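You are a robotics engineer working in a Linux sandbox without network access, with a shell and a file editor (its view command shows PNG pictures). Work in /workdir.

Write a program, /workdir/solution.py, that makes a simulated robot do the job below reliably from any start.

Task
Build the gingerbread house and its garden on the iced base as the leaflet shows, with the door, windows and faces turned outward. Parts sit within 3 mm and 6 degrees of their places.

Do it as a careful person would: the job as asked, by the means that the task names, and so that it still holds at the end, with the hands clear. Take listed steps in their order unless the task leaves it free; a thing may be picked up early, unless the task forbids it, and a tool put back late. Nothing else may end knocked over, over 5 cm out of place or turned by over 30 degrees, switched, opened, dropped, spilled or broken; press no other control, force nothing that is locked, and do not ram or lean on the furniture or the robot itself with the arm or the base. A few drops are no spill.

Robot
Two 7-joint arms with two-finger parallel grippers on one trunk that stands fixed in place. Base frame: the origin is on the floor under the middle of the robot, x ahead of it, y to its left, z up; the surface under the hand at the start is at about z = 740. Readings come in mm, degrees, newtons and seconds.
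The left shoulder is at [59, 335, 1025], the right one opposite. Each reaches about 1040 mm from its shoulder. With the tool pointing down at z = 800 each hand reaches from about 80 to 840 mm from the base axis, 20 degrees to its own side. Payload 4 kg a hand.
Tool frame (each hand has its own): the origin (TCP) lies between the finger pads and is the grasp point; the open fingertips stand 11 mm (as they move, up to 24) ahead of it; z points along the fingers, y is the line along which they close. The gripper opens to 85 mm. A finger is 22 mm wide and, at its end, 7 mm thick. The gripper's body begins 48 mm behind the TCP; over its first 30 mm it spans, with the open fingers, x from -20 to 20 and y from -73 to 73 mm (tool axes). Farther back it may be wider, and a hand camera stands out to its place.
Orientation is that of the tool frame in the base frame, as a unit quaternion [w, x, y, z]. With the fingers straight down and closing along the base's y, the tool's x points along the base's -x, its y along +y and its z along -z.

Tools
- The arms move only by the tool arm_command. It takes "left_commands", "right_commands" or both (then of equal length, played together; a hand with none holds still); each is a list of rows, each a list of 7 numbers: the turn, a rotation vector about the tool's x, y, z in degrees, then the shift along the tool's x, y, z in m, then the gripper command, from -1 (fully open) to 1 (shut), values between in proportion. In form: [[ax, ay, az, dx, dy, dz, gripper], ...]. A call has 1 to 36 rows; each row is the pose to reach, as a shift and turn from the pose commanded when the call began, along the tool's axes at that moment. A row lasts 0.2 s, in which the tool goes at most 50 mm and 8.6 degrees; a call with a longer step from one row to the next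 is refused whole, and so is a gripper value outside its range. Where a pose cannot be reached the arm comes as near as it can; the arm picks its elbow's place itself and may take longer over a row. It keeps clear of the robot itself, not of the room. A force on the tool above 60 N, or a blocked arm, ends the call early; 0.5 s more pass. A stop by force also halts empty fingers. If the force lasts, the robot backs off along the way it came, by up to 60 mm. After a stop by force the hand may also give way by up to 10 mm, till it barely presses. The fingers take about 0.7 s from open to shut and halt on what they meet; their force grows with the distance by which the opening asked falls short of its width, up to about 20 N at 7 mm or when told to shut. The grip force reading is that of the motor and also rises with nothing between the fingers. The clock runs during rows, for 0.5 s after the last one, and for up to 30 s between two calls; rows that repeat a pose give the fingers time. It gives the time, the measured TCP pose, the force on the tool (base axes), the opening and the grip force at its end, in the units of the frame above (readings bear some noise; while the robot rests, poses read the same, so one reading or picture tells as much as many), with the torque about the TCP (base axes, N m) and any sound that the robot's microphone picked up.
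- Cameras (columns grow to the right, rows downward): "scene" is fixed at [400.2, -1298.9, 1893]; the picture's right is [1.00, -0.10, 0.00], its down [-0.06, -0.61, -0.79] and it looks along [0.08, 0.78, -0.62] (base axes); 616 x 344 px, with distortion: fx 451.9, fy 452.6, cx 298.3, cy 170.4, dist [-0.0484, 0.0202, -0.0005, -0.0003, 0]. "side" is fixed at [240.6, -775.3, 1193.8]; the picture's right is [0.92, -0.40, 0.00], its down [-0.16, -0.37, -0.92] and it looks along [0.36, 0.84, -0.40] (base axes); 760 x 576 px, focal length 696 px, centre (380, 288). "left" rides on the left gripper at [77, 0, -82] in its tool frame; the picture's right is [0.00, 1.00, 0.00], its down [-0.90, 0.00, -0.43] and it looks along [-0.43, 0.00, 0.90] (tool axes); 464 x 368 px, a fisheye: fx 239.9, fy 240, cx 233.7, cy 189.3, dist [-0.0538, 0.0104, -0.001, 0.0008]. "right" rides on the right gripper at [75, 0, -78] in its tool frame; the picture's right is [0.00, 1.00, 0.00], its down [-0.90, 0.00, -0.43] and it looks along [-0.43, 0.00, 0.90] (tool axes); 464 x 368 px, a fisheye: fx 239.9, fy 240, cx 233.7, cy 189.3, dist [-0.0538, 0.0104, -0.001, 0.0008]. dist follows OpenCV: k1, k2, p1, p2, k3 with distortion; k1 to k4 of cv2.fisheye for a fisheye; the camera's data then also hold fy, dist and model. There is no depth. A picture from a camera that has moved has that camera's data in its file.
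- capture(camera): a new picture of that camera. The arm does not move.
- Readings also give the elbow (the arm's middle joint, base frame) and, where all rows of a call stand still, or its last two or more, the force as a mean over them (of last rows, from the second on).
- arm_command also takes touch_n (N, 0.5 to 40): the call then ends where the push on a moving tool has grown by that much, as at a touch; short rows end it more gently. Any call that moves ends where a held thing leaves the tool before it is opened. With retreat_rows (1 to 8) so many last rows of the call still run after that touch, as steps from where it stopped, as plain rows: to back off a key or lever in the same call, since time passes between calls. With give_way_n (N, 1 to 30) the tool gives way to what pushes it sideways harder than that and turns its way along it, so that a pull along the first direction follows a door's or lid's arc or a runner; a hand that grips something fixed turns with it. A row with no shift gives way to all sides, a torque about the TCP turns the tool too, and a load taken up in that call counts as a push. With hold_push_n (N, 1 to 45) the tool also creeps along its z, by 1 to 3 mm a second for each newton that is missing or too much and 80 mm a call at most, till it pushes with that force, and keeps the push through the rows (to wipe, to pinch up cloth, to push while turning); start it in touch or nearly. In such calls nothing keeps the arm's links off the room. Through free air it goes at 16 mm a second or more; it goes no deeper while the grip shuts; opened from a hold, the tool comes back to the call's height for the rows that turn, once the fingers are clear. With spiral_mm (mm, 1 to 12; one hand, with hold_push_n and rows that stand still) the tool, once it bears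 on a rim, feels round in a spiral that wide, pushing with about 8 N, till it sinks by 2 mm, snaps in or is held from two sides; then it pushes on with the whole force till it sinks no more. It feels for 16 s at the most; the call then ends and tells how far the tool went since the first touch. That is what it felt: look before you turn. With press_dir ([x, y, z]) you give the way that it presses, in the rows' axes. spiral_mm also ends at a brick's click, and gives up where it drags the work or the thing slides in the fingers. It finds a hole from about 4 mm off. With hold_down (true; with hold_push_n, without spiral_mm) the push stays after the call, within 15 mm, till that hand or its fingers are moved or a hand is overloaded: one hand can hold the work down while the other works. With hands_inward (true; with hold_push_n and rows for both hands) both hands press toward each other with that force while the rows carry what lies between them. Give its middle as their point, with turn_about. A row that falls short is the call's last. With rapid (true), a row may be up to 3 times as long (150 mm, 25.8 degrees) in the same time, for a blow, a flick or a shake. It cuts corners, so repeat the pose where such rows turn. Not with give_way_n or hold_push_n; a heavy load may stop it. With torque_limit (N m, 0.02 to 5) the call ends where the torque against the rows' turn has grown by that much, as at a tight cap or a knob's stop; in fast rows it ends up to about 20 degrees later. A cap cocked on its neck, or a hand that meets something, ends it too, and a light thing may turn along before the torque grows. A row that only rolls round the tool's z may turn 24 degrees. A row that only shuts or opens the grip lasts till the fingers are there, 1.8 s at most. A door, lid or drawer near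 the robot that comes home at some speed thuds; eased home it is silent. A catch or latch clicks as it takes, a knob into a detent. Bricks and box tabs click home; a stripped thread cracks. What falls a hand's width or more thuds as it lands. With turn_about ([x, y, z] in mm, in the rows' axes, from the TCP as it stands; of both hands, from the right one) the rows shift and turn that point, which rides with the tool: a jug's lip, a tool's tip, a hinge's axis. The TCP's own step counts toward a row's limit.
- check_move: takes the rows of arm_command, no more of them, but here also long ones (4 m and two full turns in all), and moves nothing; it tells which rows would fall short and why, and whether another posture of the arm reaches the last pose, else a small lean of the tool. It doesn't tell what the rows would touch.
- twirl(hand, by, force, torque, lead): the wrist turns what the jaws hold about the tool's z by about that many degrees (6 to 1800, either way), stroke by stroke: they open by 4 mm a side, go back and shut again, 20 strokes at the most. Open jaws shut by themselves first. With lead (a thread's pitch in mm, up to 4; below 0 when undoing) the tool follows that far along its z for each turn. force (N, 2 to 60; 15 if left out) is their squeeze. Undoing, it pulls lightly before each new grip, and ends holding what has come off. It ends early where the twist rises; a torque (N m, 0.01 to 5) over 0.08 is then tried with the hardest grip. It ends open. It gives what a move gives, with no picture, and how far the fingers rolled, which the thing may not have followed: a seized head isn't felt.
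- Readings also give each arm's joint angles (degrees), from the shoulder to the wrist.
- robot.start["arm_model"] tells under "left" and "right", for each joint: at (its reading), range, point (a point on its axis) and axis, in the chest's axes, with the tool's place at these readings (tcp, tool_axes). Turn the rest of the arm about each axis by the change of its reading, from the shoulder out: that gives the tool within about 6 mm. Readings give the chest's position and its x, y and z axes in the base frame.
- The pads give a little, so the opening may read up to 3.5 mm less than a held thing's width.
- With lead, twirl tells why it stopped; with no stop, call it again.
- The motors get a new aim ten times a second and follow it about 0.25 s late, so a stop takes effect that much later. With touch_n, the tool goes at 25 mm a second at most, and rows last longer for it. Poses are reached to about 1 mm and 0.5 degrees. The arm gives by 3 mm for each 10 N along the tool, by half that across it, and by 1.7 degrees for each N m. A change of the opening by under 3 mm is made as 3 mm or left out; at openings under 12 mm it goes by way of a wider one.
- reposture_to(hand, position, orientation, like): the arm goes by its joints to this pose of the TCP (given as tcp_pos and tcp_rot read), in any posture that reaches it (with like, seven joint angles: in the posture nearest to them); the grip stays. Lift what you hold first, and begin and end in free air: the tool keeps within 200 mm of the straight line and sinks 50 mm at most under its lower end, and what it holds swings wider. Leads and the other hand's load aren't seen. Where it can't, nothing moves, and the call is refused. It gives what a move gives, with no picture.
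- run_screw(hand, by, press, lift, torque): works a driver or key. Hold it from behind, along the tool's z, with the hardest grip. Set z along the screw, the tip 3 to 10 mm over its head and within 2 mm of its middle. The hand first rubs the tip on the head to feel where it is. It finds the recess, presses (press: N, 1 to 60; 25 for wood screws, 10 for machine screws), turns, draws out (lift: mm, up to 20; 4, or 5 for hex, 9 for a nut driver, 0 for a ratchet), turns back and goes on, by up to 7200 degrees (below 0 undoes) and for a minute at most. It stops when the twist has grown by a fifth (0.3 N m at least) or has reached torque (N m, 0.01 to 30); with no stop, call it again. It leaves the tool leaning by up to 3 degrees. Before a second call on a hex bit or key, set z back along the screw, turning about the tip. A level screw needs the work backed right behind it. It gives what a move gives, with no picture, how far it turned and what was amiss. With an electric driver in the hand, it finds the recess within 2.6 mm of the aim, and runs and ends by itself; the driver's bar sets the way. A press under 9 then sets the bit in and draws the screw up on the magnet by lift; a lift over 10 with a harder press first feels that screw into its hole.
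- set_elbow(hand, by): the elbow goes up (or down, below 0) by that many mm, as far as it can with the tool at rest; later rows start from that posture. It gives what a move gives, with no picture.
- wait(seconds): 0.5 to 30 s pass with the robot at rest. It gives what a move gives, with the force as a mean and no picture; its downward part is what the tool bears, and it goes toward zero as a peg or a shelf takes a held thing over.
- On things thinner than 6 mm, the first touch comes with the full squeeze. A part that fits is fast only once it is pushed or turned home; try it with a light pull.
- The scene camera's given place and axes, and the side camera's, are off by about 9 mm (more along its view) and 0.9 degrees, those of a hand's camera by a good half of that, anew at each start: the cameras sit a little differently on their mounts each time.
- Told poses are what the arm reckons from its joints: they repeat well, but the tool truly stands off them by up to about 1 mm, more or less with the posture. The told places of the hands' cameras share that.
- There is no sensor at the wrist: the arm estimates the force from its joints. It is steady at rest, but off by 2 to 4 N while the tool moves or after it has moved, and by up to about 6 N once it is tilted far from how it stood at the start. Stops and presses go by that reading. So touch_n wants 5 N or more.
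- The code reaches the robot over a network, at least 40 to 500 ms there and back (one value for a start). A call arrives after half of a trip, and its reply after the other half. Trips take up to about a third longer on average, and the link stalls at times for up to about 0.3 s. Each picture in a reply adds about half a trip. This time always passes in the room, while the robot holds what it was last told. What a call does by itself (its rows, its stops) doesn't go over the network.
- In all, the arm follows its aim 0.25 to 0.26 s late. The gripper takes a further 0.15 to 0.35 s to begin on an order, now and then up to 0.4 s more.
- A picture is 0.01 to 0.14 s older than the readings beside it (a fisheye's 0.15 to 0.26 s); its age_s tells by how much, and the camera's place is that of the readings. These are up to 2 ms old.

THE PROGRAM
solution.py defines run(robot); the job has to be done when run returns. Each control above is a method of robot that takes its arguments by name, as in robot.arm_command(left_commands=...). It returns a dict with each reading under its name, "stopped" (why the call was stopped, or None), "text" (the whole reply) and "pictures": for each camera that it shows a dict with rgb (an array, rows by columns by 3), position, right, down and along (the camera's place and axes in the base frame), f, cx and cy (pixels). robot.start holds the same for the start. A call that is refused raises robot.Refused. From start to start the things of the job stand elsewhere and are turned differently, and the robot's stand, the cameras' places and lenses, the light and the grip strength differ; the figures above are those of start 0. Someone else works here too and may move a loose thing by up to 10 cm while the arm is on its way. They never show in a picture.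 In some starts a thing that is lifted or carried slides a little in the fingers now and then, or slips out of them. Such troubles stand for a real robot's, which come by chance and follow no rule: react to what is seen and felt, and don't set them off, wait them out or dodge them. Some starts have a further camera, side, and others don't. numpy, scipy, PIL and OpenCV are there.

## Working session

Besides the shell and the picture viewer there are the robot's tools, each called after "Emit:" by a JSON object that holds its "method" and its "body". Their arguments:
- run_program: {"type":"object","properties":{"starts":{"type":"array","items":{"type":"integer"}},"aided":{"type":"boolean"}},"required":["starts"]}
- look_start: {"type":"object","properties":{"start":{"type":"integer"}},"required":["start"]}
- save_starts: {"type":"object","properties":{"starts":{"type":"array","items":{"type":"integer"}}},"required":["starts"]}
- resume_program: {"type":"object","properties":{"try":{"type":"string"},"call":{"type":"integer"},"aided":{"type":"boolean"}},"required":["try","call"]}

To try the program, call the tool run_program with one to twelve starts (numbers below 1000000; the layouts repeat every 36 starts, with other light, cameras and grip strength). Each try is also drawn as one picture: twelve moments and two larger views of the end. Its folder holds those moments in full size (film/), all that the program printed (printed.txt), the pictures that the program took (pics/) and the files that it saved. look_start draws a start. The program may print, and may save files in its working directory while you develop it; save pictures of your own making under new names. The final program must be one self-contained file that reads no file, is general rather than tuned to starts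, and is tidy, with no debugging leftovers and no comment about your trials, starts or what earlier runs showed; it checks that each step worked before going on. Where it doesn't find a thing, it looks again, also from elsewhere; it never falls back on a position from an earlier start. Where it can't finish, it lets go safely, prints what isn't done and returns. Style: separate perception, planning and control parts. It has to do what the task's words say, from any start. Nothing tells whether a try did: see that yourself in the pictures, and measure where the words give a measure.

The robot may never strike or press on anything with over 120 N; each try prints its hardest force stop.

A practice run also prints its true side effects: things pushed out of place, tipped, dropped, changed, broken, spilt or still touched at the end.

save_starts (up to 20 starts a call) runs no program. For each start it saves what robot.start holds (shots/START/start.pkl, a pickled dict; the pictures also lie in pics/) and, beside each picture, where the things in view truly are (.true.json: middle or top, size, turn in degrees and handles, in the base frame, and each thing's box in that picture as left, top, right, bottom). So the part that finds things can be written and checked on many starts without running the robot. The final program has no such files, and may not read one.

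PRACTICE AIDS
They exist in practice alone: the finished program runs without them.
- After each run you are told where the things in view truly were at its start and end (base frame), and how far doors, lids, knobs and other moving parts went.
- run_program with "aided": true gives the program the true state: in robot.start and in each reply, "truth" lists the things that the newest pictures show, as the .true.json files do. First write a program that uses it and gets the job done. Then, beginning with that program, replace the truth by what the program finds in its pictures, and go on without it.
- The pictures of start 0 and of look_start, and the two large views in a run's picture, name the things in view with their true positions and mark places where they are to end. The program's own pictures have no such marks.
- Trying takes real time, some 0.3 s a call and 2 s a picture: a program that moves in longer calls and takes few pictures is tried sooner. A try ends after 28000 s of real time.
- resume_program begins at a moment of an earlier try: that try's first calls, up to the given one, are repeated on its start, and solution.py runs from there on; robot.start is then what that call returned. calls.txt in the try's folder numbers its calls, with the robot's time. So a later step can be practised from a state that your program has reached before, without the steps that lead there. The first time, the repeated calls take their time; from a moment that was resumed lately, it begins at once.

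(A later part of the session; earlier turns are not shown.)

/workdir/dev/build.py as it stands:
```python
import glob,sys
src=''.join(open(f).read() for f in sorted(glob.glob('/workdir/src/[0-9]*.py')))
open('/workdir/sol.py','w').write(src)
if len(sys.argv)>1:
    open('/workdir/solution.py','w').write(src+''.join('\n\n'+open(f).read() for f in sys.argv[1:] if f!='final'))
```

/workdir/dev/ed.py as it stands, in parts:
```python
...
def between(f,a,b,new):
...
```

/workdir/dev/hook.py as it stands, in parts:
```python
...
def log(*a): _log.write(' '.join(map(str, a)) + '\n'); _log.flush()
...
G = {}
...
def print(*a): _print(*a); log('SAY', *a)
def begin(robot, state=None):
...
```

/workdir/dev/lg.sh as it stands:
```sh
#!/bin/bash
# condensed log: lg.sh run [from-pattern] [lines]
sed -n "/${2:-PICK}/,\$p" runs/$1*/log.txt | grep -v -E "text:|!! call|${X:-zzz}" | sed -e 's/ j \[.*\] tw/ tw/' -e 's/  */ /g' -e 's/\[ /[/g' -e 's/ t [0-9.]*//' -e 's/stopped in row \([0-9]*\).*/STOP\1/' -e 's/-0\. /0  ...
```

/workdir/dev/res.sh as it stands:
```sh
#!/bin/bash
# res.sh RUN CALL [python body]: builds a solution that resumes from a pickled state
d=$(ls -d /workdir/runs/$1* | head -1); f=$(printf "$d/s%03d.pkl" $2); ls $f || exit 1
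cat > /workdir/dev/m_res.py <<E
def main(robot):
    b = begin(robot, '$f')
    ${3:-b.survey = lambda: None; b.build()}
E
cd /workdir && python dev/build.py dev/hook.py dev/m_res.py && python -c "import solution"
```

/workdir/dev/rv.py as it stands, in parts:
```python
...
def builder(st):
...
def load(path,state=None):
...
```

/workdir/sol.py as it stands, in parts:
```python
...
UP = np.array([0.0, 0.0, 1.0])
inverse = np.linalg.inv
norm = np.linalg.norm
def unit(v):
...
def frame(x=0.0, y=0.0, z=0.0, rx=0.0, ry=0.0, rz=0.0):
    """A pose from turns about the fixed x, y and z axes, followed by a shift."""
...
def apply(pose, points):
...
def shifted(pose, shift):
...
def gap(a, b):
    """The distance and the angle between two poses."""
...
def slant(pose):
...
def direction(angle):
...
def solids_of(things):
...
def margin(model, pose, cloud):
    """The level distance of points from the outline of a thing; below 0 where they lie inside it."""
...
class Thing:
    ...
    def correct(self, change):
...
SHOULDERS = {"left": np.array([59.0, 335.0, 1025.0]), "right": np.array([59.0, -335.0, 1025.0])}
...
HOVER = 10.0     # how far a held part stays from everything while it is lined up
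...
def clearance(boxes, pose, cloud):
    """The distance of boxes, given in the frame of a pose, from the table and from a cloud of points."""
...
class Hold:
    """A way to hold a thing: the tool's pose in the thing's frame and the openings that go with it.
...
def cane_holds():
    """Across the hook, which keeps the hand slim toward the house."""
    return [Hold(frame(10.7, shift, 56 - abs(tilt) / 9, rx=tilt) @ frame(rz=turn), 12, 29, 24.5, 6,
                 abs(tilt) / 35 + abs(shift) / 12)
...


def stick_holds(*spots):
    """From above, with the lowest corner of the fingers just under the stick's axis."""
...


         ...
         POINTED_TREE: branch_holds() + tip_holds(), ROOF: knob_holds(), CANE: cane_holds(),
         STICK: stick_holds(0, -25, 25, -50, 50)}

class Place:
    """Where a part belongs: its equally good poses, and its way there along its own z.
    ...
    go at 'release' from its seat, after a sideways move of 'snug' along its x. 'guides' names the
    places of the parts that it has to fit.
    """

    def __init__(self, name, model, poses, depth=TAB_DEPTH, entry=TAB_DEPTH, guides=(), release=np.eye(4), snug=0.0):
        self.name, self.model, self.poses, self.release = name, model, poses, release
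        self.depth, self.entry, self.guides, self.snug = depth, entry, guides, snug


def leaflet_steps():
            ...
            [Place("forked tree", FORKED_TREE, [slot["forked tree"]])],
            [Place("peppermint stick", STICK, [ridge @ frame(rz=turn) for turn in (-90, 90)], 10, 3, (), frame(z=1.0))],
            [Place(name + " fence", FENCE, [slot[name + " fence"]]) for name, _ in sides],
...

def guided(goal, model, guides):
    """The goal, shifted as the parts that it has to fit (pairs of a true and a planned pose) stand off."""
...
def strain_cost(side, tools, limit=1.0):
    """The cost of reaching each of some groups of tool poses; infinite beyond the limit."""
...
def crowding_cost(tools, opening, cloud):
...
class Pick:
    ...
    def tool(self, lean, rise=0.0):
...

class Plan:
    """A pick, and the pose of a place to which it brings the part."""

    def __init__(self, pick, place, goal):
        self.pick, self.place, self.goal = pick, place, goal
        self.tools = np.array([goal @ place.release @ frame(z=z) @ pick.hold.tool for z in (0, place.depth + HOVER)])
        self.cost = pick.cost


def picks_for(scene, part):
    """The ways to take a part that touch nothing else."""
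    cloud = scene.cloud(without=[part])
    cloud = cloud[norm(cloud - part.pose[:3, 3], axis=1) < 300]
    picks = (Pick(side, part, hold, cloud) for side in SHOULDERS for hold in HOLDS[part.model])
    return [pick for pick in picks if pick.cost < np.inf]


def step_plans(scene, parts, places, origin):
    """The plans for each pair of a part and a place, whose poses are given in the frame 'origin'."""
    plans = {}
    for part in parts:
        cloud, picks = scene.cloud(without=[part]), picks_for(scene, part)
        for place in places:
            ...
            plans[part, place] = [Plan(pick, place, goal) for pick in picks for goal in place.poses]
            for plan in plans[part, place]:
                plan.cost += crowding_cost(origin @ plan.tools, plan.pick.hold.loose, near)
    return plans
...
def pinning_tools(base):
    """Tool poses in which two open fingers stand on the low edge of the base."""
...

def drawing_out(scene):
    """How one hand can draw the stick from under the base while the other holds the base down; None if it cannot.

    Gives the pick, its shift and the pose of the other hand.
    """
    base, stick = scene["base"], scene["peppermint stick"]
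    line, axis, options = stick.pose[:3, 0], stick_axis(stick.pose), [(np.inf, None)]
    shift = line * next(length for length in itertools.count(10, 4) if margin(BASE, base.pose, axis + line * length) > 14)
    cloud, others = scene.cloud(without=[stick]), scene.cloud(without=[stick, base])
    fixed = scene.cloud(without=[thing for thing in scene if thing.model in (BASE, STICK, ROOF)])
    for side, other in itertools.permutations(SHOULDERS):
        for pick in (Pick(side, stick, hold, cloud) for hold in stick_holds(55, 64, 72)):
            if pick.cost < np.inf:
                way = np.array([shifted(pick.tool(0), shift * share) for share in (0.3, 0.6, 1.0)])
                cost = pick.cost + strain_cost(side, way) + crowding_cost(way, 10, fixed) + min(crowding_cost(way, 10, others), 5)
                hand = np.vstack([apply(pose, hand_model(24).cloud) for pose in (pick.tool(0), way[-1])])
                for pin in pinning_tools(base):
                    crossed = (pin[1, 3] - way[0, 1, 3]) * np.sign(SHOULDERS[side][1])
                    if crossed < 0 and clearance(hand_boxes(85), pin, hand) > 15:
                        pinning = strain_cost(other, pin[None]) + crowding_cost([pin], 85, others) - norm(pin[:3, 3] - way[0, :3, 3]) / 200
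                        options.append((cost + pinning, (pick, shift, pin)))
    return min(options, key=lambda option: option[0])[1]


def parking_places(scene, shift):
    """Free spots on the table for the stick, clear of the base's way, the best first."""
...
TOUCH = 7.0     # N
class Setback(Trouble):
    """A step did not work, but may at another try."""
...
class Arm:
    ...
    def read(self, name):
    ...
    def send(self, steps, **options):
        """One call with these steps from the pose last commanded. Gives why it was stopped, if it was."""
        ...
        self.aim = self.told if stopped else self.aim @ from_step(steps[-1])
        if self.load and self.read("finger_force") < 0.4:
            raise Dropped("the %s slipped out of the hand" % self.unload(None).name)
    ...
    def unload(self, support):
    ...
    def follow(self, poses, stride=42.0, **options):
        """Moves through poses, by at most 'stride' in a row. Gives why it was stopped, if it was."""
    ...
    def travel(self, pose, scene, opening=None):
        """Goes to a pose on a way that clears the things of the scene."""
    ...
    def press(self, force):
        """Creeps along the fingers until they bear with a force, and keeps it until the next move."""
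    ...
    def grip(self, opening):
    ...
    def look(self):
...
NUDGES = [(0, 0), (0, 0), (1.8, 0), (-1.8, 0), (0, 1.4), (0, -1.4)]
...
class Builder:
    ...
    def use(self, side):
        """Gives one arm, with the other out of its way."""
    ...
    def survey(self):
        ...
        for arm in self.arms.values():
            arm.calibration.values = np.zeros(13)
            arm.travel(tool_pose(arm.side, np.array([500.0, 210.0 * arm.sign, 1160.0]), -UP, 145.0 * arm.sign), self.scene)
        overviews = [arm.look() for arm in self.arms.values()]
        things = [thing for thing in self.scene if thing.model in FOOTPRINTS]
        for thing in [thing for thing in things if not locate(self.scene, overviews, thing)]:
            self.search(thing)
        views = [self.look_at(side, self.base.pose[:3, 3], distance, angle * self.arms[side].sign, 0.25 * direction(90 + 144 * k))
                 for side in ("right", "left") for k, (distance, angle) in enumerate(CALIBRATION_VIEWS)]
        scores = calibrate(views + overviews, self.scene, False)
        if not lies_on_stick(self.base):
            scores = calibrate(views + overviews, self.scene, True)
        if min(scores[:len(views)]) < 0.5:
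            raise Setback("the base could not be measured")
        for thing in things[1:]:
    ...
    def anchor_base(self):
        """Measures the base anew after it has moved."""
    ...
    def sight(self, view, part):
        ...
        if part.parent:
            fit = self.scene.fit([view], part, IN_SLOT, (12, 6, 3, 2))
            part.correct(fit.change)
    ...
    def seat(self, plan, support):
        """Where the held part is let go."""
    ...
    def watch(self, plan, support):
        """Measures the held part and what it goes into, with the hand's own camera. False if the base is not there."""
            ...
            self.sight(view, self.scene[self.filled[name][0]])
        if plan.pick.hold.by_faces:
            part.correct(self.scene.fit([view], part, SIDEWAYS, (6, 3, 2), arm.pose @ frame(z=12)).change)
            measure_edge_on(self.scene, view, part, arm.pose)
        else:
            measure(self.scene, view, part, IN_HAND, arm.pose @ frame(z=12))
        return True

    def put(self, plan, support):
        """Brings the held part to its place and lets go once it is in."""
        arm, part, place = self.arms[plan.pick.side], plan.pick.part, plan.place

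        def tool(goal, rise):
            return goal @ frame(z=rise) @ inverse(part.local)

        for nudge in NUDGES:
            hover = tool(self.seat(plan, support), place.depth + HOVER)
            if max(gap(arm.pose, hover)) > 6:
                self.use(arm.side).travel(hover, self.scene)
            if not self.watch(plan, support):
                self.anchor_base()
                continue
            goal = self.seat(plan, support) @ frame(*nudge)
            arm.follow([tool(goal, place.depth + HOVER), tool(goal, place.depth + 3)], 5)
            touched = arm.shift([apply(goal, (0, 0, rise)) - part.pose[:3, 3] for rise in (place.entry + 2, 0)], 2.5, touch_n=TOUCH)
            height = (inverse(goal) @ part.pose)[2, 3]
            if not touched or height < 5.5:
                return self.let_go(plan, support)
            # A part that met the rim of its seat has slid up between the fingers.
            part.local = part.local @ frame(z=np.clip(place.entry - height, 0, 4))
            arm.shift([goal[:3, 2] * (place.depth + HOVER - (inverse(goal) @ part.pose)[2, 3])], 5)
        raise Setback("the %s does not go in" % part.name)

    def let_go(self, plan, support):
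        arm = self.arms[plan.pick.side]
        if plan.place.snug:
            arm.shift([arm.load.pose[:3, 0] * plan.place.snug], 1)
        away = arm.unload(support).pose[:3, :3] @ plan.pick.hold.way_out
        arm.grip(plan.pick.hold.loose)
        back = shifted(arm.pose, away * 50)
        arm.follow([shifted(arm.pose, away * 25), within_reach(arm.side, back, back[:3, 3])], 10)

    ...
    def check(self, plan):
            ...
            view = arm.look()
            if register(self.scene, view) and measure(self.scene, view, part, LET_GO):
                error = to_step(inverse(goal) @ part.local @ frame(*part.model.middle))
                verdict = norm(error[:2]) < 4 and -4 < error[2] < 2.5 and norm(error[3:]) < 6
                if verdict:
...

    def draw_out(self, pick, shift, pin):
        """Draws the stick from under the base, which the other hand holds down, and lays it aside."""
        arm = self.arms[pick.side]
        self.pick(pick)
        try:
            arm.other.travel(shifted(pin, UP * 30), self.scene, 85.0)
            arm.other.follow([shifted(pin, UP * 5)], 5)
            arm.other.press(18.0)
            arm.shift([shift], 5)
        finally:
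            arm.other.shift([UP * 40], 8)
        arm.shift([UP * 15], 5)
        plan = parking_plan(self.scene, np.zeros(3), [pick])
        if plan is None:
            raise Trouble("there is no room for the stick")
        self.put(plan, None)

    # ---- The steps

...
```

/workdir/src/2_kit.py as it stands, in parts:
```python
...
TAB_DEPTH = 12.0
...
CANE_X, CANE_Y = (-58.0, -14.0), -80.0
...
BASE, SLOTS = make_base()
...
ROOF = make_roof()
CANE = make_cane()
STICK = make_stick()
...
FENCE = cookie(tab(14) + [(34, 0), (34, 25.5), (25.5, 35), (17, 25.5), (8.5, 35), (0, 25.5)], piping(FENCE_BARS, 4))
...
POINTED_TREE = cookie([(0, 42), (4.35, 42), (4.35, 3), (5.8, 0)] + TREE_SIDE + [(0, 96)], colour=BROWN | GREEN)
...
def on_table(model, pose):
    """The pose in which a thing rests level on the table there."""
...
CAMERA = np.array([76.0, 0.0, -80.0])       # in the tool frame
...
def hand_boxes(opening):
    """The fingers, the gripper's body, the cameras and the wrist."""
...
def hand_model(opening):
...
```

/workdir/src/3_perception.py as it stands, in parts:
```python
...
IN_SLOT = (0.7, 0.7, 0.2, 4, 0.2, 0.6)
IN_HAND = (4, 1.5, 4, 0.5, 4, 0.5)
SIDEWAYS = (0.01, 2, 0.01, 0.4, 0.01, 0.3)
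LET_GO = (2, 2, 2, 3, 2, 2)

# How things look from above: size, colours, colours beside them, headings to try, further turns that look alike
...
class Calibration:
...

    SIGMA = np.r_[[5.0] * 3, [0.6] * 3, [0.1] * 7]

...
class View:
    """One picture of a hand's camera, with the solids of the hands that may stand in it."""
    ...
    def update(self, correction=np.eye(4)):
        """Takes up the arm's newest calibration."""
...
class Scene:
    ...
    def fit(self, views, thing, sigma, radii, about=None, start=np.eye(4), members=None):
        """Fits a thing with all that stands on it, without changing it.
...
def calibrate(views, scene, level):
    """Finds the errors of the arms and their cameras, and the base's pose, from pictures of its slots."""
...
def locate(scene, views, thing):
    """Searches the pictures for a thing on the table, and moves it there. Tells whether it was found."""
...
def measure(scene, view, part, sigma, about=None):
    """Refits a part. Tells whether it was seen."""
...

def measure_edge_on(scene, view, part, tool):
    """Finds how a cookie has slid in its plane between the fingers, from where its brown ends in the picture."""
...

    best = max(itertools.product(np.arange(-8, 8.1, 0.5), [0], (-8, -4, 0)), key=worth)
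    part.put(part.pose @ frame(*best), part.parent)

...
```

```bash
cd /workdir && cat > dev/t49.py <<'E'
from dev.rv import *
run='runs/044_start0'
st=pickle.load(open(run+'/v029.pkl','rb'))[2]; b=builder(st); vs=[]
for tag in (10,12,14,16,18,21,23,25,27,29,3,4):
    pic,side,s,tr=pickle.load(open(run+'/v%03d.pkl'%tag,'rb')); a=b.arms[side]; a.readings.update(s['readings'])
    vs.append(View(pic,a.calibration,a.read('joint angles'),solids_of([a.hand])[:9]+solids_of([a.other.hand])))
for k in range(3):
    print(np.array(calibrate(vs,b.scene,False)),b.base.pose[:3,3],slant(b.base.pose))
    for a in b.arms.values(): print('   ',a.calibration.values)
E
python -m dev.t49
```

```text
[0.97 0.96 0.96 0.94 0.98 0.94 0.23 0.27 0.75 0.98 0.5  0.68] [510.3   37.87 762.49] 3.8122177798823556
    [ 0.42 -0.61 -2.92  0.35  0.14  0.33 -0.03  0.06  0.01 -0.12  0.02 -0.09  0.01]
    [  5.92   3.7  -16.4   -0.24   0.5   -0.     0.17   0.03   0.08  -0.03   0.12  -0.03   0.  ]
[0.98 0.97 0.96 0.94 0.98 0.96 0.98 0.95 0.91 0.97 0.52 0.68] [510.25  37.98 762.51] 3.8087785590713503
    [ 0.51 -0.72 -2.99  0.35  0.13  0.33 -0.02  0.05  0.01 -0.11  0.03 -0.08  0.01]
    [  5.95   3.67 -16.38  -0.24   0.49   0.02   0.18   0.03   0.08  -0.04   0.12  -0.03  -0.  ]
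[0.98 0.97 0.96 0.94 0.98 0.96 0.98 0.95 0.91 0.97 0.53 0.68] [510.25  37.98 762.51] 3.8088024021663545
    [ 0.51 -0.72 -2.98  0.34  0.13  0.33 -0.02  0.05  0.01 -0.11  0.03 -0.08  0.01]
    [  5.95   3.67 -16.38  -0.24   0.49   0.02   0.18   0.03   0.08  -0.04   0.12  -0.03  -0.  ]
```

```bash
cd /workdir && X="fit |look" W=165 dev/lg.sh 044_start20 "DRAW" 22; grep -A1 "!!" runs/044_start20/log.txt | head -4 | cut -c1-620;  X="fit |look" W=165 dev/lg.sh 044_start4 "DRAW" 18
```

```text
DRAW call 26
PICK peppermint stick right call 26 cost 5.4 lean 0 hold [51.93 0 22.75 0 -12. 0 ] cpu 21
 move 27 left [380 620 1090.] err [-0.01 0.61 -1.06 -0.12 0.2 0.03] F [0.9, -0.8, -0.1] w 85.3 0.1 tw -130 
 move 29 right [541.8 -98.52 822.75] err [-0.83 -0.22 1.07 -0.13 -0.2 0.11] F [-0.7, -1.9, 0.1] w 23.7 0.0 tw -38 
 stick end (array([545.6 , -46.94, 745. ]), -94.2)
 move 31 right [541.82 -98.73 807.75] err [0 0.23 -0.03 0.05 0.2 0.28] F [-0.5, -1.7, -1.1] w 23.7 0.0 tw -36 
 move 32 right [541.82 -98.73 767.75] err [-0.13 -0.05 -0.02 -0.05 0.12 0.13] F [0.7, -3.0, 1.2] w 23.7 0.2 tw -34 
 grip 33 right 7.2 10.4 11.7
 move 34 left [316.68 72.38 798.56] err [0.17 0.56 -0.24 0.08 0.14 0.16] F [0.9, -0.8, 1.0] w 85.3 0.0 tw -56 
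 move 35 left [316.68 72.38 773.56] err [0.17 0.55 -0.24 0.07 0.14 0.04] F [0.6, -0.7, 1.6] w 85.3 0.1 tw -56 
 move 38 left [314.14 71.24 808.26] err [0.57 -0.84 6.31 0 -0.46 -0.12] F [0.2, -0.1, 0.1] w 85.3 0.1 tw -56 
 move 40 left [500 210 1160.] err [-0.66 -0.31 1. 0 0 -0.2 ] F [0.6, -0.9, -0.5] w 85.3 0.1 tw 145 
 move 41 right [500 -210 1160.] err [0.54 -1. 0.4 -0.11 0.01 0.09] F [-1.1, -1.5, -0.6] w 7.1 0.0 tw -145 
 locate base True [461.2 18.72 755.58] -179.4
 locate wall rack True [697.43 277.46 746.78] -90.0
 locate garden rack True [696.28 -309.21 747.52] -89.6
 locate first roof True [409.34 215.59 733.63] 89.6
 locate second roof True [470.64 -287.42 745.43] -68.5
 locate leaflet True [815.1 -10.22 740.11] -90.1
 move 44 left [380 620 1090.] err [-0.48 -0.14 0.2 -0.13 0.19 0.2 ] F [0.9, 0.0, 0.0] w 85.3 0.1 tw 140 
 move 45 right [446.88 -29.45 907.49] err [0.31 0.29 -0.25 -0.03 0.08 -0.16] F [-0.8, -0.3, -1.6] w 85.3 0.1 tw -130 
 move 47 right [464.22 26.13 825.13] err [-0.09 0.19 0.62 -0.27 -0.3 0.05] F [-0.2, -2.0, -0.5] w 85.3 0.0 tw -65 
   !! call 37 arm_command stopped in row 20 (right hand): the held thing left the tool; the commanded pose is now the measured one []
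      text: time_s: 104.1 | left_tcp_pos: [313.6, 70.6, 768.4] | left_tcp_rot: [0.004, 0.994, 0.027, -0.105] | left_ft_force: [-1.3, -0.3, 18.5] | left_still pressing with: 18 | left_ft_torque: [0.27, 0.01, -0.31] | left_gripper_width: 85.5 | left_finger_force: 0.3 | left_joint angles: [51.8, 39.9, 18.9, 114.4, -30.7, 41.1, -13.4] | left_elbow: [231.9, 120.0, 1346.0] | right_tcp_pos: [539.3, -194.3, 768.4] | right_tcp_rot: [0.069, 0.729, 0.677, -0.074] | right_ft_force: [0.3, -1.3, -1.8] | right_ft_torque: [0.06, 0.16, -0.03] | right_gripper_width: 4.3 | right_finger_force: 0.1 | right_joint angles: [18.0, 48.4, 
--
   !! call 76 arm_command stopped in row 14 (right hand): the held thing left the tool; the commanded pose is now the measured one []
DRAW call 26
PICK peppermint stick left call 26 cost 4.3 lean 0 hold [55. 0 21. 0 0 0.] cpu 22
 move 28 left [510.95 212. 821. ] err [-0.05 0.01 -0.13 0.21 0.1 -0.12] F [0.7, -1.2, 2.3] w 24.3 0.0 tw 85 
 stick end (array([483.46, 163.43, 745. ]), 60.7)
 move 30 left [510.38 211.39 806. ] err [0.15 0.28 0.49 0.11 0.05 0.3 ] F [-0.7, 1.5, 3.8] w 24.3 0.1 tw 83 
 move 31 left [510.38 211.39 766. ] err [-0.01 0.6 0.52 0.12 0.07 -0.26] F [0.1, -0.1, 1.7] w 24.3 0.1 tw 80 
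 grip 32 left 7.2 9.6 4.6
 move 34 right [416.48 -82.26 798.12] err [-0.7 -1.89 0.83 -0.07 -0.11 0.02] F [-2.3, -2.3, 0.6] w 85.2 0.0 tw -23 
 move 35 right [416.48 -82.26 773.12] err [-0.46 0.59 0.35 -0.06 0.05 0.19] F [-1.0, -2.4, 0.5] w 85.2 0.0 tw -22 
 move 37 left [541.08 265.27 765.78] err [4.53 -0.51 -0.12 0.2 0.48 0.06] F [-2.3, -4.5, 1.7] w 9.6 4.5 tw 89 
 move 38 right [417.29 -82.66 808.98] err [-0.31 -0.25 8.57 -0.22 -0.41 0.1 ] F [-0.5, 1.2, -3.2] w 85.2 0.1 tw -23 
 move 39 left [540.72 262.66 780.6 ] err [-2.86 0.1 0.76 -0.08 -0.32 -0.26] F [-2.2, -1.1, -0.9] w 9.6 4.5 tw 90 
PUT free spot call 39
 move 40 right [380 -620 1090.] err [2.61 -0.56 -0.02 -0.09 -0.11 -0.22] F [1.7, 0.6, -1.0] w 85.2 0.0 tw -23 
 move 41 left [434.84 240 796.28] err [32.71 -13.08 -5.77 0.94 0 31.99] F [1.4, 1.3, 1.2] w 7.2 0.6 tw -7 STOP12
SAY Setback: the peppermint stick slipped out of the hand.
 move 43 left [500 210 1160.] err [-0.25 -0.35 0.8 0.21 0.25 -0.09] F [0.6, 1.0, 0.5] w 6.9 0.0 tw 145 
 move 45 right [500 -210 1160.] err [0.02 0.71 1.1 0.14 0.33 -0.27] F [-0.9, -0.3, -1.9] w 85.2 0.0 tw -145 
```

```bash
cd /workdir && grep -E "stick end|cal |grip|PICK|DRAW|PUSH|SAY|!!" runs/044_start20/log.txt | cut -c1-150 | sed -e 's/  */ /g' -e 's/cal False \[.*\] \[/cal [/'; ls runs/044_start20/film; ls runs/044_start20/v*.pkl | tr '\n' ' ' | sed 's/runs\/044_start20\///g'
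```

```text
 cal [468.86 28.99 762.22] -175.96 2.48 
 stick end (array([543.39, -46.62, 745. ]), -91.8)
DRAW call 26
PICK peppermint stick right call 26 cost 5.4 lean 0 hold [ 51.93 0. 22.75 0. -12. 0. ] cpu 21
 stick end (array([545.6 , -46.94, 745. ]), -94.2)
 grip 33 right 7.2 10.4 11.7
 !! call 37 arm_command stopped in row 20 (right hand): the held thing left the tool; the commanded pose is now the measured one []
 text: time_s: 104.1 | left_tcp_pos: [313.6, 70.6, 768.4] | left_tcp_rot: [0.004, 0.994, 0.027, -0.105] | left_ft_force: [-1.3, -0.3, 18.5] | lef
 cal [463.45 20.48 761.23] -179.03 2.18 
 stick end (array([ 543.24, -105.04, 745. ]), -94.4)
SAY Setback: the peppermint stick slipped out of the hand.
DRAW call 65
PICK peppermint stick right call 65 cost 4.3 lean 0 hold [55. 0. 21. 0. -0. 0.] cpu 40
 stick end (array([ 542.55, -102.22, 745. ]), -94.0)
 grip 72 right 7.2 9.7 5.7
 !! call 76 arm_command stopped in row 14 (right hand): the held thing left the tool; the commanded pose is now the measured one []
 text: time_s: 214.0 | left_tcp_pos: [311.7, 71.2, 768.8] | left_tcp_rot: [0.002, 0.994, 0.004, -0.108] | left_ft_force: [-0.6, 1.5, 19.6] | left
 cal [461.46 16.87 761.34] 179.57 3.02 
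 stick end (array([ 539.99, -129.9 , 745. ]), -94.3)
SAY Setback: the peppermint stick slipped out of the hand.
DRAW call 105
PICK peppermint stick right call 105 cost 4.9 lean 0 hold [ 42.93 0. 22.75 0. -12. 0. ] cpu 59
 stick end (array([ 539.11, -126.2 , 745. ]), -93.9)
 grip 112 right 7.2 9.7 4.4
 !! call 117 arm_command stopped in row 12 (right hand): the held thing left the tool; the commanded pose is now the measured one []
 text: time_s: 328.2 | left_tcp_pos: [368.8, 125.6, 768.6] | left_tcp_rot: [0.071, -0.696, 0.711, 0.071] | left_ft_force: [-0.6, -1.6, 17.5] | le
 cal [459.61 14.27 761.13] 178.55 2.87 
 stick end (array([ 536.86, -141.15, 745. ]), -93.1)
SAY Setback: the peppermint stick slipped out of the hand.
DRAW call 144
PICK peppermint stick right call 144 cost 5.6 lean 0 hold [ 38.08 0. 23.36 0. -24. 0. ] cpu 77
 stick end (array([ 536.79, -139.89, 745. ]), -93.8)
 grip 151 right 7.2 9.7 4.3
 !! call 156 arm_command stopped in row 11 (right hand): the held thing left the tool; the commanded pose is now the measured one []
 text: time_s: 438.0 | left_tcp_pos: [368.4, 125.4, 768.7] | left_tcp_rot: [0.072, -0.69, 0.717, 0.072] | left_ft_force: [-2.9, -0.3, 17.9] | lef
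 cal [457.27 12.56 760.89] 177.89 2.84 
 stick end (array([ 534.11, -149.85, 745. ]), -93.4)
SAY Setback: the peppermint stick slipped out of the hand.
SAY Stopped: the peppermint stick slipped out of the hand. Not done: door gable, window gable, right wall, left wall, right roof, left roof, gingerbre
00_0s.png
01_31s.png
02_72s.png
03_88s.png
04_113s.png
05_146s.png
06_195s.png
07_229s.png
08_295s.png
09_351s.png
10_458s.png
11_514s.png
v003.pkl v004.pkl v007.pkl v009.pkl v011.pkl v013.pkl v015.pkl v018.pkl v020.pkl v022.pkl v024.pkl v026.pkl v030.pkl v042.pkl v043.pkl v046.pkl v048.pkl v050.pkl v052.pkl v054.pkl v057.pkl v059.pkl v061.pkl v063.pkl v065.pkl v069.pkl v082.pkl v083.pkl v086.pkl v088.pkl v090.pkl v092.pkl v094.pkl v097.pkl v099.pkl v101.pkl v103.pkl v105.pkl v109.pkl v121.pkl v122.pkl v125.pkl v127.pkl v129.pkl v131.pkl v133.pkl v136.pkl v138.pkl v140.pkl v142.pkl v144.pkl v148.pkl v160.pkl v161.pkl v164.pkl v166.pkl v168.pkl v170.pkl v172.pkl v174.pkl v177.pkl v179.pkl v181.pkl v183.pkl v185.pkl 
```

```bash
cd /workdir && cat > dev/ed14.py <<'E'
from dev.ed import *
# perception
sub(3,'''IN_HAND = (4, 1.5, 4, 0.5, 4, 0.5)
SIDEWAYS = (0.01, 2, 0.01, 0.4, 0.01, 0.3)
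LET_GO = (2, 2, 2, 3, 2, 2)
''','''IN_HOLE = (0.5, 0.5, 0.2, 2.5, 2.5, 4)
IN_HAND = (4, 1.5, 4, 0.5, 4, 0.5)
SIDEWAYS = (0.01, 2, 0.01, 0.4, 0.01, 0.3)
UPWARD = (0.3, 0.3, 8, 0.1, 0.1, 0.1)
LET_GO = (2, 2, 2, 3, 2, 2)

# A picture tells little about how far off a round rod is
ROD_IN_HAND = {CANE: (4, 1, 0.3, 0.01, 0.01, 0.5), STICK: (0.5, 1, 0.3, 0.01, 1, 0.5)}
ROD_LET_GO = {CANE: IN_HOLE, STICK: (0.5, 2, 0.5, 0.01, 1, 2)}

# How a cookie may slide between the fingers: when it is carried, and when it misses its slot
SLIPS = list(itertools.product(np.arange(-8, 8.1, 0.5), [0], (-8, -4, 0)))
RISES = [(0, 0, z) for z in range(13)]
''')
sub(3,'def measure_edge_on(scene, view, part, tool):','def measure_edge_on(scene, view, part, tool, slides):')
sub(3,'''    best = max(itertools.product(np.arange(-8, 8.1, 0.5), [0], (-8, -4, 0)), key=worth)
    part.put(part.pose @ frame(*best), part.parent)''','''    part.put(part.pose @ frame(*max(slides, key=worth)), part.parent)''')
sub(3,'np.r_[[5.0] * 3, [0.6] * 3, [0.1] * 7]','np.r_[5.0, 5.0, 9.0, [0.6] * 3, [0.1] * 7]')
# planning
sub(4,'frame(10.7, shift, 56 - abs(tilt) / 9, rx=tilt)','frame(10.2, shift, 57 - abs(tilt) / 9, rx=tilt)')
between(4,'def stick_holds(','HOLDS = ','''def stick_holds(spots, squeezed):
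    """From above, with the lowest corner of the fingers just under the stick's axis."""
    return [Hold(frame(x + 7 * np.sign(tilt), 0, 11 * abs(direction(tilt)[1]) - 3.4, ry=tilt) @ frame(rz=flip),
                 0, 10, squeezed, 7, abs(tilt) / 20 + abs(x) / 20)
            for x in spots for tilt in (0, -12, 12, -24, 24) for flip in (0, 180)]


''')
sub(4,'stick_holds(0, -25, 25, -50, 50)','stick_holds((0, -25, 25, -50, 50), 7.2)')
sub(4,'stick_holds(55, 64, 72)','stick_holds((25, 40, 55, 64, 72), 2.0)')
sub(4,'''    places of the parts that it has to fit.
    """

    def __init__(self, name, model, poses, depth=TAB_DEPTH, entry=TAB_DEPTH, guides=(), release=np.eye(4), snug=0.0):
        self.name, self.model, self.poses, self.release = name, model, poses, release
        self.depth, self.entry, self.guides, self.snug = depth, entry, guides, snug
''','''    places of the parts that it has to fit. It is set again if it is seen more than 'slack' off.
    """

    def __init__(self, name, model, poses, depth=TAB_DEPTH, entry=TAB_DEPTH, guides=(), release=np.eye(4), snug=0.0, slack=4.0):
        self.name, self.model, self.poses, self.release = name, model, poses, release
        self.depth, self.entry, self.guides, self.snug, self.slack = depth, entry, guides, snug, slack
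''')
between(4,'''            [Place("peppermint stick"''','def guided(','''            [Place("peppermint stick", STICK, [ridge @ frame(rz=turn) for turn in (-90, 90)], 10, 3, (), frame(z=1.0), slack=2.4)],
            [Place(name + " fence", FENCE, [slot[name + " fence"]]) for name, _ in sides],
            [Place("pointed tree", POINTED_TREE, [slot["forked tree"] @ frame(rz=turn) for turn in (-90, 90)],
                   76, 40, ("forked tree",))],
            [Place(name + " cane", CANE, [frame(x, CANE_Y, rz=turn)], 9, 9, (), frame(z=2.5, ry=-2), 1.2, 3.0)
             for (name, turn), x in zip(sides, CANE_X[::-1])]]


''')
between(4,'class Plan:','def picks_for(','''class Plan:
    """A pick, and the pose of a place to which it brings the part.

    A cane's tip is steered by sight: from the garden's side, and along the camera's line of sight,
    so that it does not matter how far off the tip is.
    """

    def __init__(self, pick, place, goal):
        self.pick, self.place, self.goal, self.cost = pick, place, goal, pick.cost
        eye = apply(pick.hold.tool, CAMERA)
        self.slope = eye * (1, 1, 0) / (eye[2] + TAB_DEPTH) * (place.model is CANE)
        self.hover = shifted(self.over(place.depth + HOVER), -4 * unit(self.slope))
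        self.tools = np.array([goal @ place.release @ pose @ pick.hold.tool for pose in (np.eye(4), self.hover)])
        if place.model is CANE and apply(goal, eye)[1] > CANE_Y - 50:
            self.cost = np.inf

    def over(self, rise):
        """The part's pose on its way down, relative to where it is let go."""
        return frame(*(UP * rise + self.slope * max(rise - self.place.entry - 1, 0)))


''')
sub(4,'''            for plan in plans[part, place]:
                plan.cost +=''','''            for plan in (plan for plan in plans[part, place] if plan.cost < np.inf):
                plan.cost +=''')
between(4,'def drawing_out(','def parking_places(','''def drawing_out(scene):
    """How one hand can draw the stick from under the base while the other holds the base down; None if it cannot.

    Gives the pick, its shift and the pose of the other hand.
    """
    base, stick = scene["base"], scene["peppermint stick"]
    line, axis, options = stick.pose[:3, 0], stick_axis(stick.pose), [(np.inf, None)]
    shift = line * next(length for length in itertools.count(10, 4) if margin(BASE, base.pose, axis + line * length) > 20)
    cloud, others = scene.cloud(without=[stick]), scene.cloud(without=[stick, base])
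    fixed = scene.cloud(without=[thing for thing in scene if thing.model in (BASE, STICK, ROOF)])
    for side, other in itertools.permutations(SHOULDERS):
        for pick in (Pick(side, stick, hold, cloud) for hold in stick_holds((25, 40, 55, 64, 72), 2.0)):
            if pick.cost < np.inf:
                way = np.array([shifted(pick.tool(0), shift * share) for share in (0.3, 0.6, 1.0)])
                cost = pick.cost + strain_cost(side, way) + crowding_cost(way, 17, fixed) + min(crowding_cost(way, 17, others), 5)
                hand = np.vstack([apply(pose, hand_model(24).cloud) for pose in (pick.tool(0), way[-1])])
                for pin in pinning_tools(base):
                    crossed = (pin[1, 3] - way[0, 1, 3]) * np.sign(SHOULDERS[side][1])
                    if crossed < 0 and clearance(hand_boxes(85), pin, hand) > 15:
                        pinning = strain_cost(other, pin[None]) + crowding_cost([pin], 85, others) - norm(pin[:3, 3] - way[0, :3, 3]) / 200
                        options.append((cost + pinning, (pick, shift, pin)))
    return min(options, key=lambda option: option[0])[1]


''')
# control
sub(5,'''        if self.load and self.read("finger_force") < 0.4:''','''        if self.load and (self.read("finger_force") < 0.4 or "left the tool" in (stopped or "")):''')
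# job
sub(6,'''            arm.calibration.values = np.zeros(13)
''','')
sub(6,'''        scores = calibrate(views + overviews, self.scene, False)
        if not lies_on_stick(self.base):
            scores = calibrate(views + overviews, self.scene, True)
        if min(scores[:len(views)]) < 0.5:
''','''        before = [(arm.calibration, arm.calibration.values) for arm in self.arms.values()]
        calibrate(views + overviews, self.scene, False)
        if min(calibrate(views + overviews, self.scene, not lies_on_stick(self.base))[:len(views)]) < 0.5:
            for calibration, values in before:
                calibration.values = values
''')
sub(6,'''            locate(self.scene, overviews, thing)
        self.stick''','''            locate(self.scene, overviews, thing)
            thing.put(on_table(thing.model, thing.pose), None)
        self.stick''')
sub(6,'part, IN_SLOT, (12, 6, 3, 2))','part, IN_HOLE if part.model is CANE else IN_SLOT, (12, 6, 3, 2))')
between(6,'''        if plan.pick.hold.by_faces:
            part.correct''','    def let_go(','''        if plan.pick.hold.by_faces:
            part.correct(self.scene.fit([view], part, SIDEWAYS, (6, 3, 2), arm.pose @ frame(z=12)).change)
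            measure_edge_on(self.scene, view, part, arm.pose, SLIPS)
        else:
            measure(self.scene, view, part, ROD_IN_HAND.get(part.model, IN_HAND), arm.pose @ frame(z=12))
        if part.model is CANE and support is self.base:
            measure_stem(self.scene, view, part)
        return True

    def line_up(self, plan, support):
        """Holds the part over its place and measures both, again if they were far from where they were thought to be."""
        arm, part = self.arms[plan.pick.side], plan.pick.part
        for _ in range(4):
            hover = self.seat(plan, support) @ plan.hover
            if max(gap(part.pose, hover)) > 12:
                self.use(arm.side).travel(hover @ inverse(part.local), self.scene)
            else:
                arm.follow([hover @ inverse(part.local)], 5)
            if not self.watch(plan, support):
                self.anchor_base()
            elif gap(part.pose, self.seat(plan, support) @ plan.hover)[0] < 4:
                return

    def height(self, plan, goal):
        """How high the held part stands over its goal. One that missed its way in has slid up between the fingers."""
        arm, part = self.arms[plan.pick.side], plan.pick.part
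        if plan.pick.hold.by_faces:
            measure_edge_on(self.scene, arm.look(), part, arm.pose, RISES)
        elif part.model is not STICK:
            measure(self.scene, arm.look(), part, UPWARD)
        return (inverse(goal) @ part.pose)[2, 3]

    def put(self, plan, support):
        """Brings the held part to its place and lets go once it is in."""
        arm, part, place = self.arms[plan.pick.side], plan.pick.part, plan.place
        for nudge in NUDGES:
            self.line_up(plan, support)
            goal, held = self.seat(plan, support) @ frame(*nudge), part.local
            arm.follow([goal @ plan.over(place.depth + rise) @ inverse(held) for rise in (HOVER, 3)], 5)
            way = [(goal @ plan.over(rise) - part.pose)[:3, 3] for rise in (place.entry + 1, 0)]
            arm.shift(way, 2.5, touch_n=TOUCH)
            stop = (inverse(goal) @ part.pose)[2, 3]
            if self.height(plan, goal) < 0.6 * min(place.entry, TAB_DEPTH) + 4 * (part.model is STICK):
                return self.let_go(plan, support)
            part.local = held @ frame(z=np.clip(place.entry - stop, 0, (inverse(held) @ part.local)[2, 3]))
            arm.shift([goal[:3, 2] * (place.depth + HOVER - (inverse(goal) @ part.pose)[2, 3])], 5)
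        raise Setback("the %s does not go in" % part.name)

''')
sub(6,'measure(self.scene, view, part, LET_GO)','measure(self.scene, view, part, ROD_LET_GO.get(part.model, LET_GO))')
sub(6,'norm(error[:2]) < 4 and','norm(error[:2]) < plan.place.slack and')
between(6,'    def draw_out(','    # ---- The steps','''    def draw_out(self, pick, shift, pin):
        """Draws the stick from under the base, which the other hand holds down."""
        arm = self.arms[pick.side]
        self.pick(pick)
        try:
            arm.other.travel(shifted(pin, UP * 30), self.scene, 85.0)
            arm.other.follow([shifted(pin, UP * 5)], 5)
            arm.other.press(18.0)
            arm.shift([shift], 8)
        finally:
            if arm.load:
                arm.unload(None)
            arm.grip(pick.hold.loose)
            for each in (arm, arm.other):
                each.shift([UP * 40], 8)

''')
E
python -m dev.ed14 && sed -i 's/^_wrap(globals(), .measure_edge_on.*/&\n_wrap(globals(), "measure_stem", before=lambda scene, view, part: G.update(p0=part.pose), after=lambda r, scene, view, part: log("    stem", to_step(inverse(G["p0"]) @ part.pose), _true(part)))/' dev/hook.py && python dev/build.py && dev/res.sh 044_start20 26 "b.draw_out(*drawing_out(b.scene)); b.survey()"
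```

```text
/workdir/runs/044_start20/s026.pkl
```

Emit:
{"method": "resume_program", "body": {"try": "runs/044_start20", "call": 26, "aided": true}}

```text
start 20: the program ran to its end; ended at 101 s after 14 calls; force stops 0; side effects: none; picture: runs/045_start20/film.png
truly, at the start (base frame, mm): iced gingerbread base middle [469.0, 29.0, 755.0], turned -176.0 degrees; gingerbread wall middle [625.0, 292.0, 783.0], turned -90.0 degrees; gingerbread wall middle [673.0, 292.0, 783.0], turned -90.0 degrees; gingerbread door gable middle [721.0, 292.0, 813.0], turned -90.0 degrees; gingerbread window gable middle [769.0, 292.0, 813.0], turned -90.0 degrees; gingerbread fence middle [632.0, -253.0, 770.0], turned -90.0 degrees; gingerbread fence middle [632.0, -357.0, 770.0], turned -90.0 degrees; gingerbread man middle [697.0, -235.0, 787.0], turned -90.0 degrees; snowman cookie middle [697.0, -310.0, 781.0], turned -90.0 degrees; forked tree cookie middle [762.0, -253.0, 790.0], turned -90.0 degrees; pointed tree cookie middle [762.0, -357.0, 794.0], turned -90.0 degrees; gingerbread roof middle [411.0, 217.0, 753.0], turned 90.0 degrees; candy cane middle [677.0, -389.0, 784.0], turned -90.0 degrees; gingerbread roof middle [478.0, -287.0, 753.0], turned -68.0 degrees; candy cane middle [717.0, -389.0, 784.0], turned -90.0 degrees; peppermint stick middle [541.0, -44.0, 745.0], turned -178.0 degrees
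truly, at the end (base frame, mm): iced gingerbread base middle [465.0, 23.0, 755.0], turned -178.0 degrees; gingerbread wall middle [625.0, 292.0, 783.0], turned -90.0 degrees; gingerbread wall middle [673.0, 292.0, 783.0], turned -90.0 degrees; gingerbread door gable middle [721.0, 292.0, 813.0], turned -90.0 degrees; gingerbread window gable middle [769.0, 292.0, 813.0], turned -90.0 degrees; gingerbread fence middle [632.0, -253.0, 770.0], turned -90.0 degrees; gingerbread fence middle [632.0, -357.0, 770.0], turned -90.0 degrees; gingerbread man middle [697.0, -235.0, 787.0], turned -90.0 degrees; snowman cookie middle [697.0, -310.0, 781.0], turned -90.0 degrees; forked tree cookie middle [762.0, -253.0, 790.0], turned -90.0 degrees; pointed tree cookie middle [762.0, -357.0, 794.0], turned -90.0 degrees; gingerbread roof middle [411.0, 217.0, 753.0], turned 90.0 degrees; candy cane middle [677.0, -389.0, 784.0], turned -90.0 degrees; gingerbread roof middle [478.0, -287.0, 753.0], turned -68.0 degrees; candy cane middle [717.0, -389.0, 784.0], turned -90.0 degrees; peppermint stick middle [538.0, -81.0, 745.0], turned -179.0 degrees
in send
    raise Dropped("the %s slipped out of the hand" % self.unload(None).name)
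<run_path>.Dropped: the peppermint stick slipped out of the hand
```

```bash
cd /workdir && X="fit |look" W=165 dev/lg.sh 045_start20 "DRAW" 16; grep -A1 "!!" runs/045_start20/log.txt | head -4 | cut -c1-820; cat runs/045_start20/calls.txt | tail -16 | cut -c1-200
```

```text
DRAW call 26
PICK peppermint stick right call 26 cost 4.8 lean 0 hold [56.92 0 23.36 0 24. 0 ] cpu 2
 move 27 left [380 620 1090.] err [-0.41 0.12 -0.86 0.09 0.05 0.08] F [0.7, -1.4, -0.1] w 85.3 0.0 tw -130 
 move 29 right [541.65 -103.52 823.36] err [-0.42 -0.38 0.96 0.09 -0.01 -0.1 ] F [-0.9, -2.9, -3.0] w 23.9 0.2 tw -83 
 stick end (array([544.35, -45.2 , 745. ]), -93.1)
 move 31 right [541.28 -102.04 808.36] err [-0.51 0.32 0.05 -0.02 -0.01 0.2 ] F [-0.3, -0.9, 0.0] w 23.7 0.0 tw -82 
 move 32 right [541.28 -102.04 768.36] err [-0.41 -0.28 -0.26 -0.02 -0.01 0.2 ] F [-1.7, -0.7, 0.4] w 23.7 0.1 tw -86 
 grip 33 right 2.0 9.7 16.7
 move 34 left [316.68 72.38 798.56] err [0.76 -0.71 0.14 -0.05 0.25 0.05] F [-0.2, 0.1, 0.9] w 85.3 0.0 tw -56 
 move 35 left [316.68 72.38 773.56] err [0.31 -0.04 -0.27 -0.05 0.25 0.06] F [0.2, -0.5, 0.8] w 85.3 0.1 tw -56 
 grip 38 right 17 16.8 0.2
 move 39 right [538.57 -182.03 809.44] err [0.51 -0.22 -0.19 0 0 0 ] F [-1.0, -2.1, -1.3] w 16.8 0.1 tw -91 
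 move 40 left [314.94 70.75 808.55] err [0.31 -0.58 7.81 0.13 -0.46 -0.02] F [0.9, 0.5, -0.2] w 85.3 0.0 tw -56 
Traceback (most recent call last):
 File "solution.py", line 2042, in run
 try: main(robot)
25 57.4 s arm_command
26 57.8 s capture
27 63.9 s arm_command
28 69.2 s arm_command
29 72.5 s arm_command
30 72.9 s capture
31 74.3 s arm_command
32 77.8 s arm_command
33 80.1 s arm_command
34 86.0 s arm_command
35 88.2 s arm_command
36 91.4 s arm_command
37 94.3 s arm_command
38 96.0 s arm_command
39 98.2 s arm_command
40 100.5 s arm_command
```

View /workdir/runs/045_start20/film.png

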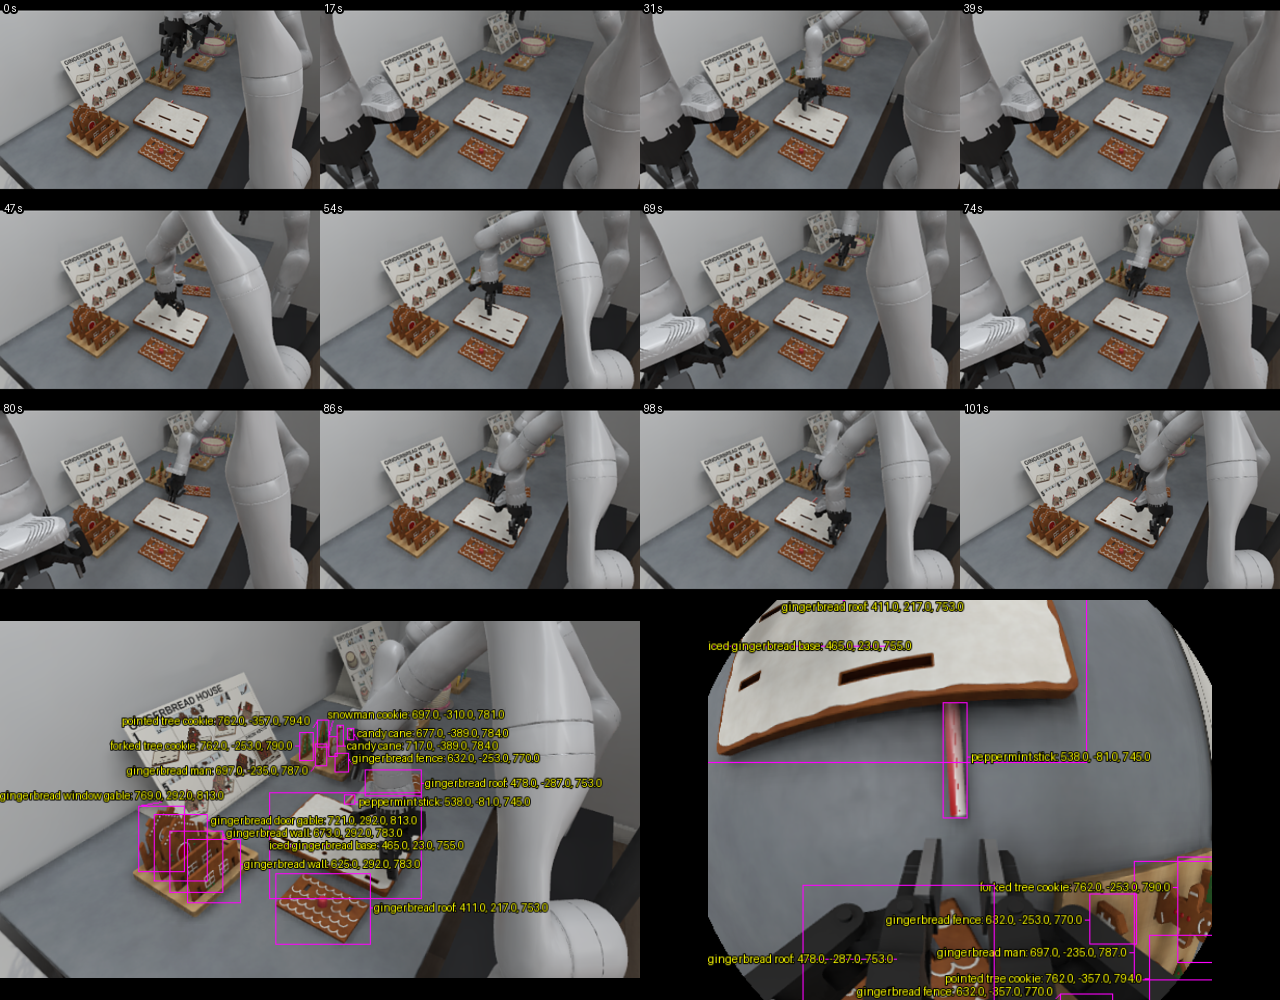

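```bash
cd /workdir && cat > dev/m_x.py <<'E'
def main(robot):
    b = begin(robot, '/workdir/runs/044_start20/s026.pkl')
    pick, shift, pin = drawing_out(b.scene)
    hold = stick_holds((55,), 2.0)[0]
    pick = Pick('right', b.stick, hold, b.scene.cloud(without=[b.stick])); arm = b.arms['right']
    b.pick(pick); line = unit(shift); arm.load = None; b.stick.put(b.stick.pose, None)
    def tell(tag):
        arm.look(); tr = G['r'].truth
        log('TELL', tag, arm.pose[:3, 3], 'short', (arm.aim - arm.told)[:3, 3], 'F', arm.read('ft_force'), 'w', arm.opening, arm.read('finger_force'), 'pinF', arm.other.read('ft_force'),
            [(t['centre'], t['yaw'], t['tilt']) for t in tr if 'stick' in t['name'] or 'iced' in t['name']])
    def pull(d):
        arm.send([np.r_[arm.aim[:3, :3].T @ line * s, 0, 0, 0] for s in (d / 2, d, d, d)])
    tell('start')
    for k in range(2): pull(8); tell('free')
    arm.other.travel(shifted(pin, UP * 30 + line * 10), b.scene, 85.0)
    arm.other.follow([shifted(pin, UP * 5 + line * 10)], 5)
    arm.other.press(10.0); tell('pinned')
    for k in range(9): pull(12); tell('pin')
E
python dev/build.py dev/hook.py dev/m_x.py
```

```text
(no output)
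```

Emit:
{"method": "resume_program", "body": {"try": "runs/044_start20", "call": 26, "aided": true}}

```text
start 20: the program ran to its end; ended at 116 s after 34 calls; force stops 0; side effects: gb base is still touched; gb roof1 is still touched; gb ridge is still touched; picture: runs/046_start20/film.png
truly, at the start (base frame, mm): iced gingerbread base middle [469.0, 29.0, 755.0], turned -176.0 degrees; gingerbread wall middle [625.0, 292.0, 783.0], turned -90.0 degrees; gingerbread wall middle [673.0, 292.0, 783.0], turned -90.0 degrees; gingerbread door gable middle [721.0, 292.0, 813.0], turned -90.0 degrees; gingerbread window gable middle [769.0, 292.0, 813.0], turned -90.0 degrees; gingerbread fence middle [632.0, -253.0, 770.0], turned -90.0 degrees; gingerbread fence middle [632.0, -357.0, 770.0], turned -90.0 degrees; gingerbread man middle [697.0, -235.0, 787.0], turned -90.0 degrees; snowman cookie middle [697.0, -310.0, 781.0], turned -90.0 degrees; forked tree cookie middle [762.0, -253.0, 790.0], turned -90.0 degrees; pointed tree cookie middle [762.0, -357.0, 794.0], turned -90.0 degrees; gingerbread roof middle [411.0, 217.0, 753.0], turned 90.0 degrees; candy cane middle [677.0, -389.0, 784.0], turned -90.0 degrees; gingerbread roof middle [478.0, -287.0, 753.0], turned -68.0 degrees; candy cane middle [717.0, -389.0, 784.0], turned -90.0 degrees; peppermint stick middle [541.0, -44.0, 745.0], turned -178.0 degrees
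truly, at the end (base frame, mm): iced gingerbread base middle [472.0, 5.0, 754.0], turned 177.0 degrees; gingerbread wall middle [625.0, 292.0, 783.0], turned -90.0 degrees; gingerbread wall middle [673.0, 292.0, 783.0], turned -90.0 degrees; gingerbread door gable middle [721.0, 292.0, 813.0], turned -90.0 degrees; gingerbread window gable middle [769.0, 292.0, 813.0], turned -90.0 degrees; gingerbread fence middle [632.0, -253.0, 770.0], turned -90.0 degrees; gingerbread fence middle [632.0, -357.0, 770.0], turned -90.0 degrees; gingerbread man middle [697.0, -235.0, 787.0], turned -90.0 degrees; snowman cookie middle [697.0, -310.0, 781.0], turned -90.0 degrees; forked tree cookie middle [762.0, -253.0, 790.0], turned -90.0 degrees; pointed tree cookie middle [762.0, -357.0, 794.0], turned -90.0 degrees; gingerbread roof middle [411.0, 217.0, 753.0], turned 90.0 degrees; candy cane middle [677.0, -389.0, 784.0], turned -90.0 degrees; gingerbread roof middle [468.0, -305.0, 753.0], turned -73.0 degrees; candy cane middle [717.0, -389.0, 784.0], turned -90.0 degrees; peppermint stick middle [541.0, -164.0, 745.0], turned 176.0 degrees
```

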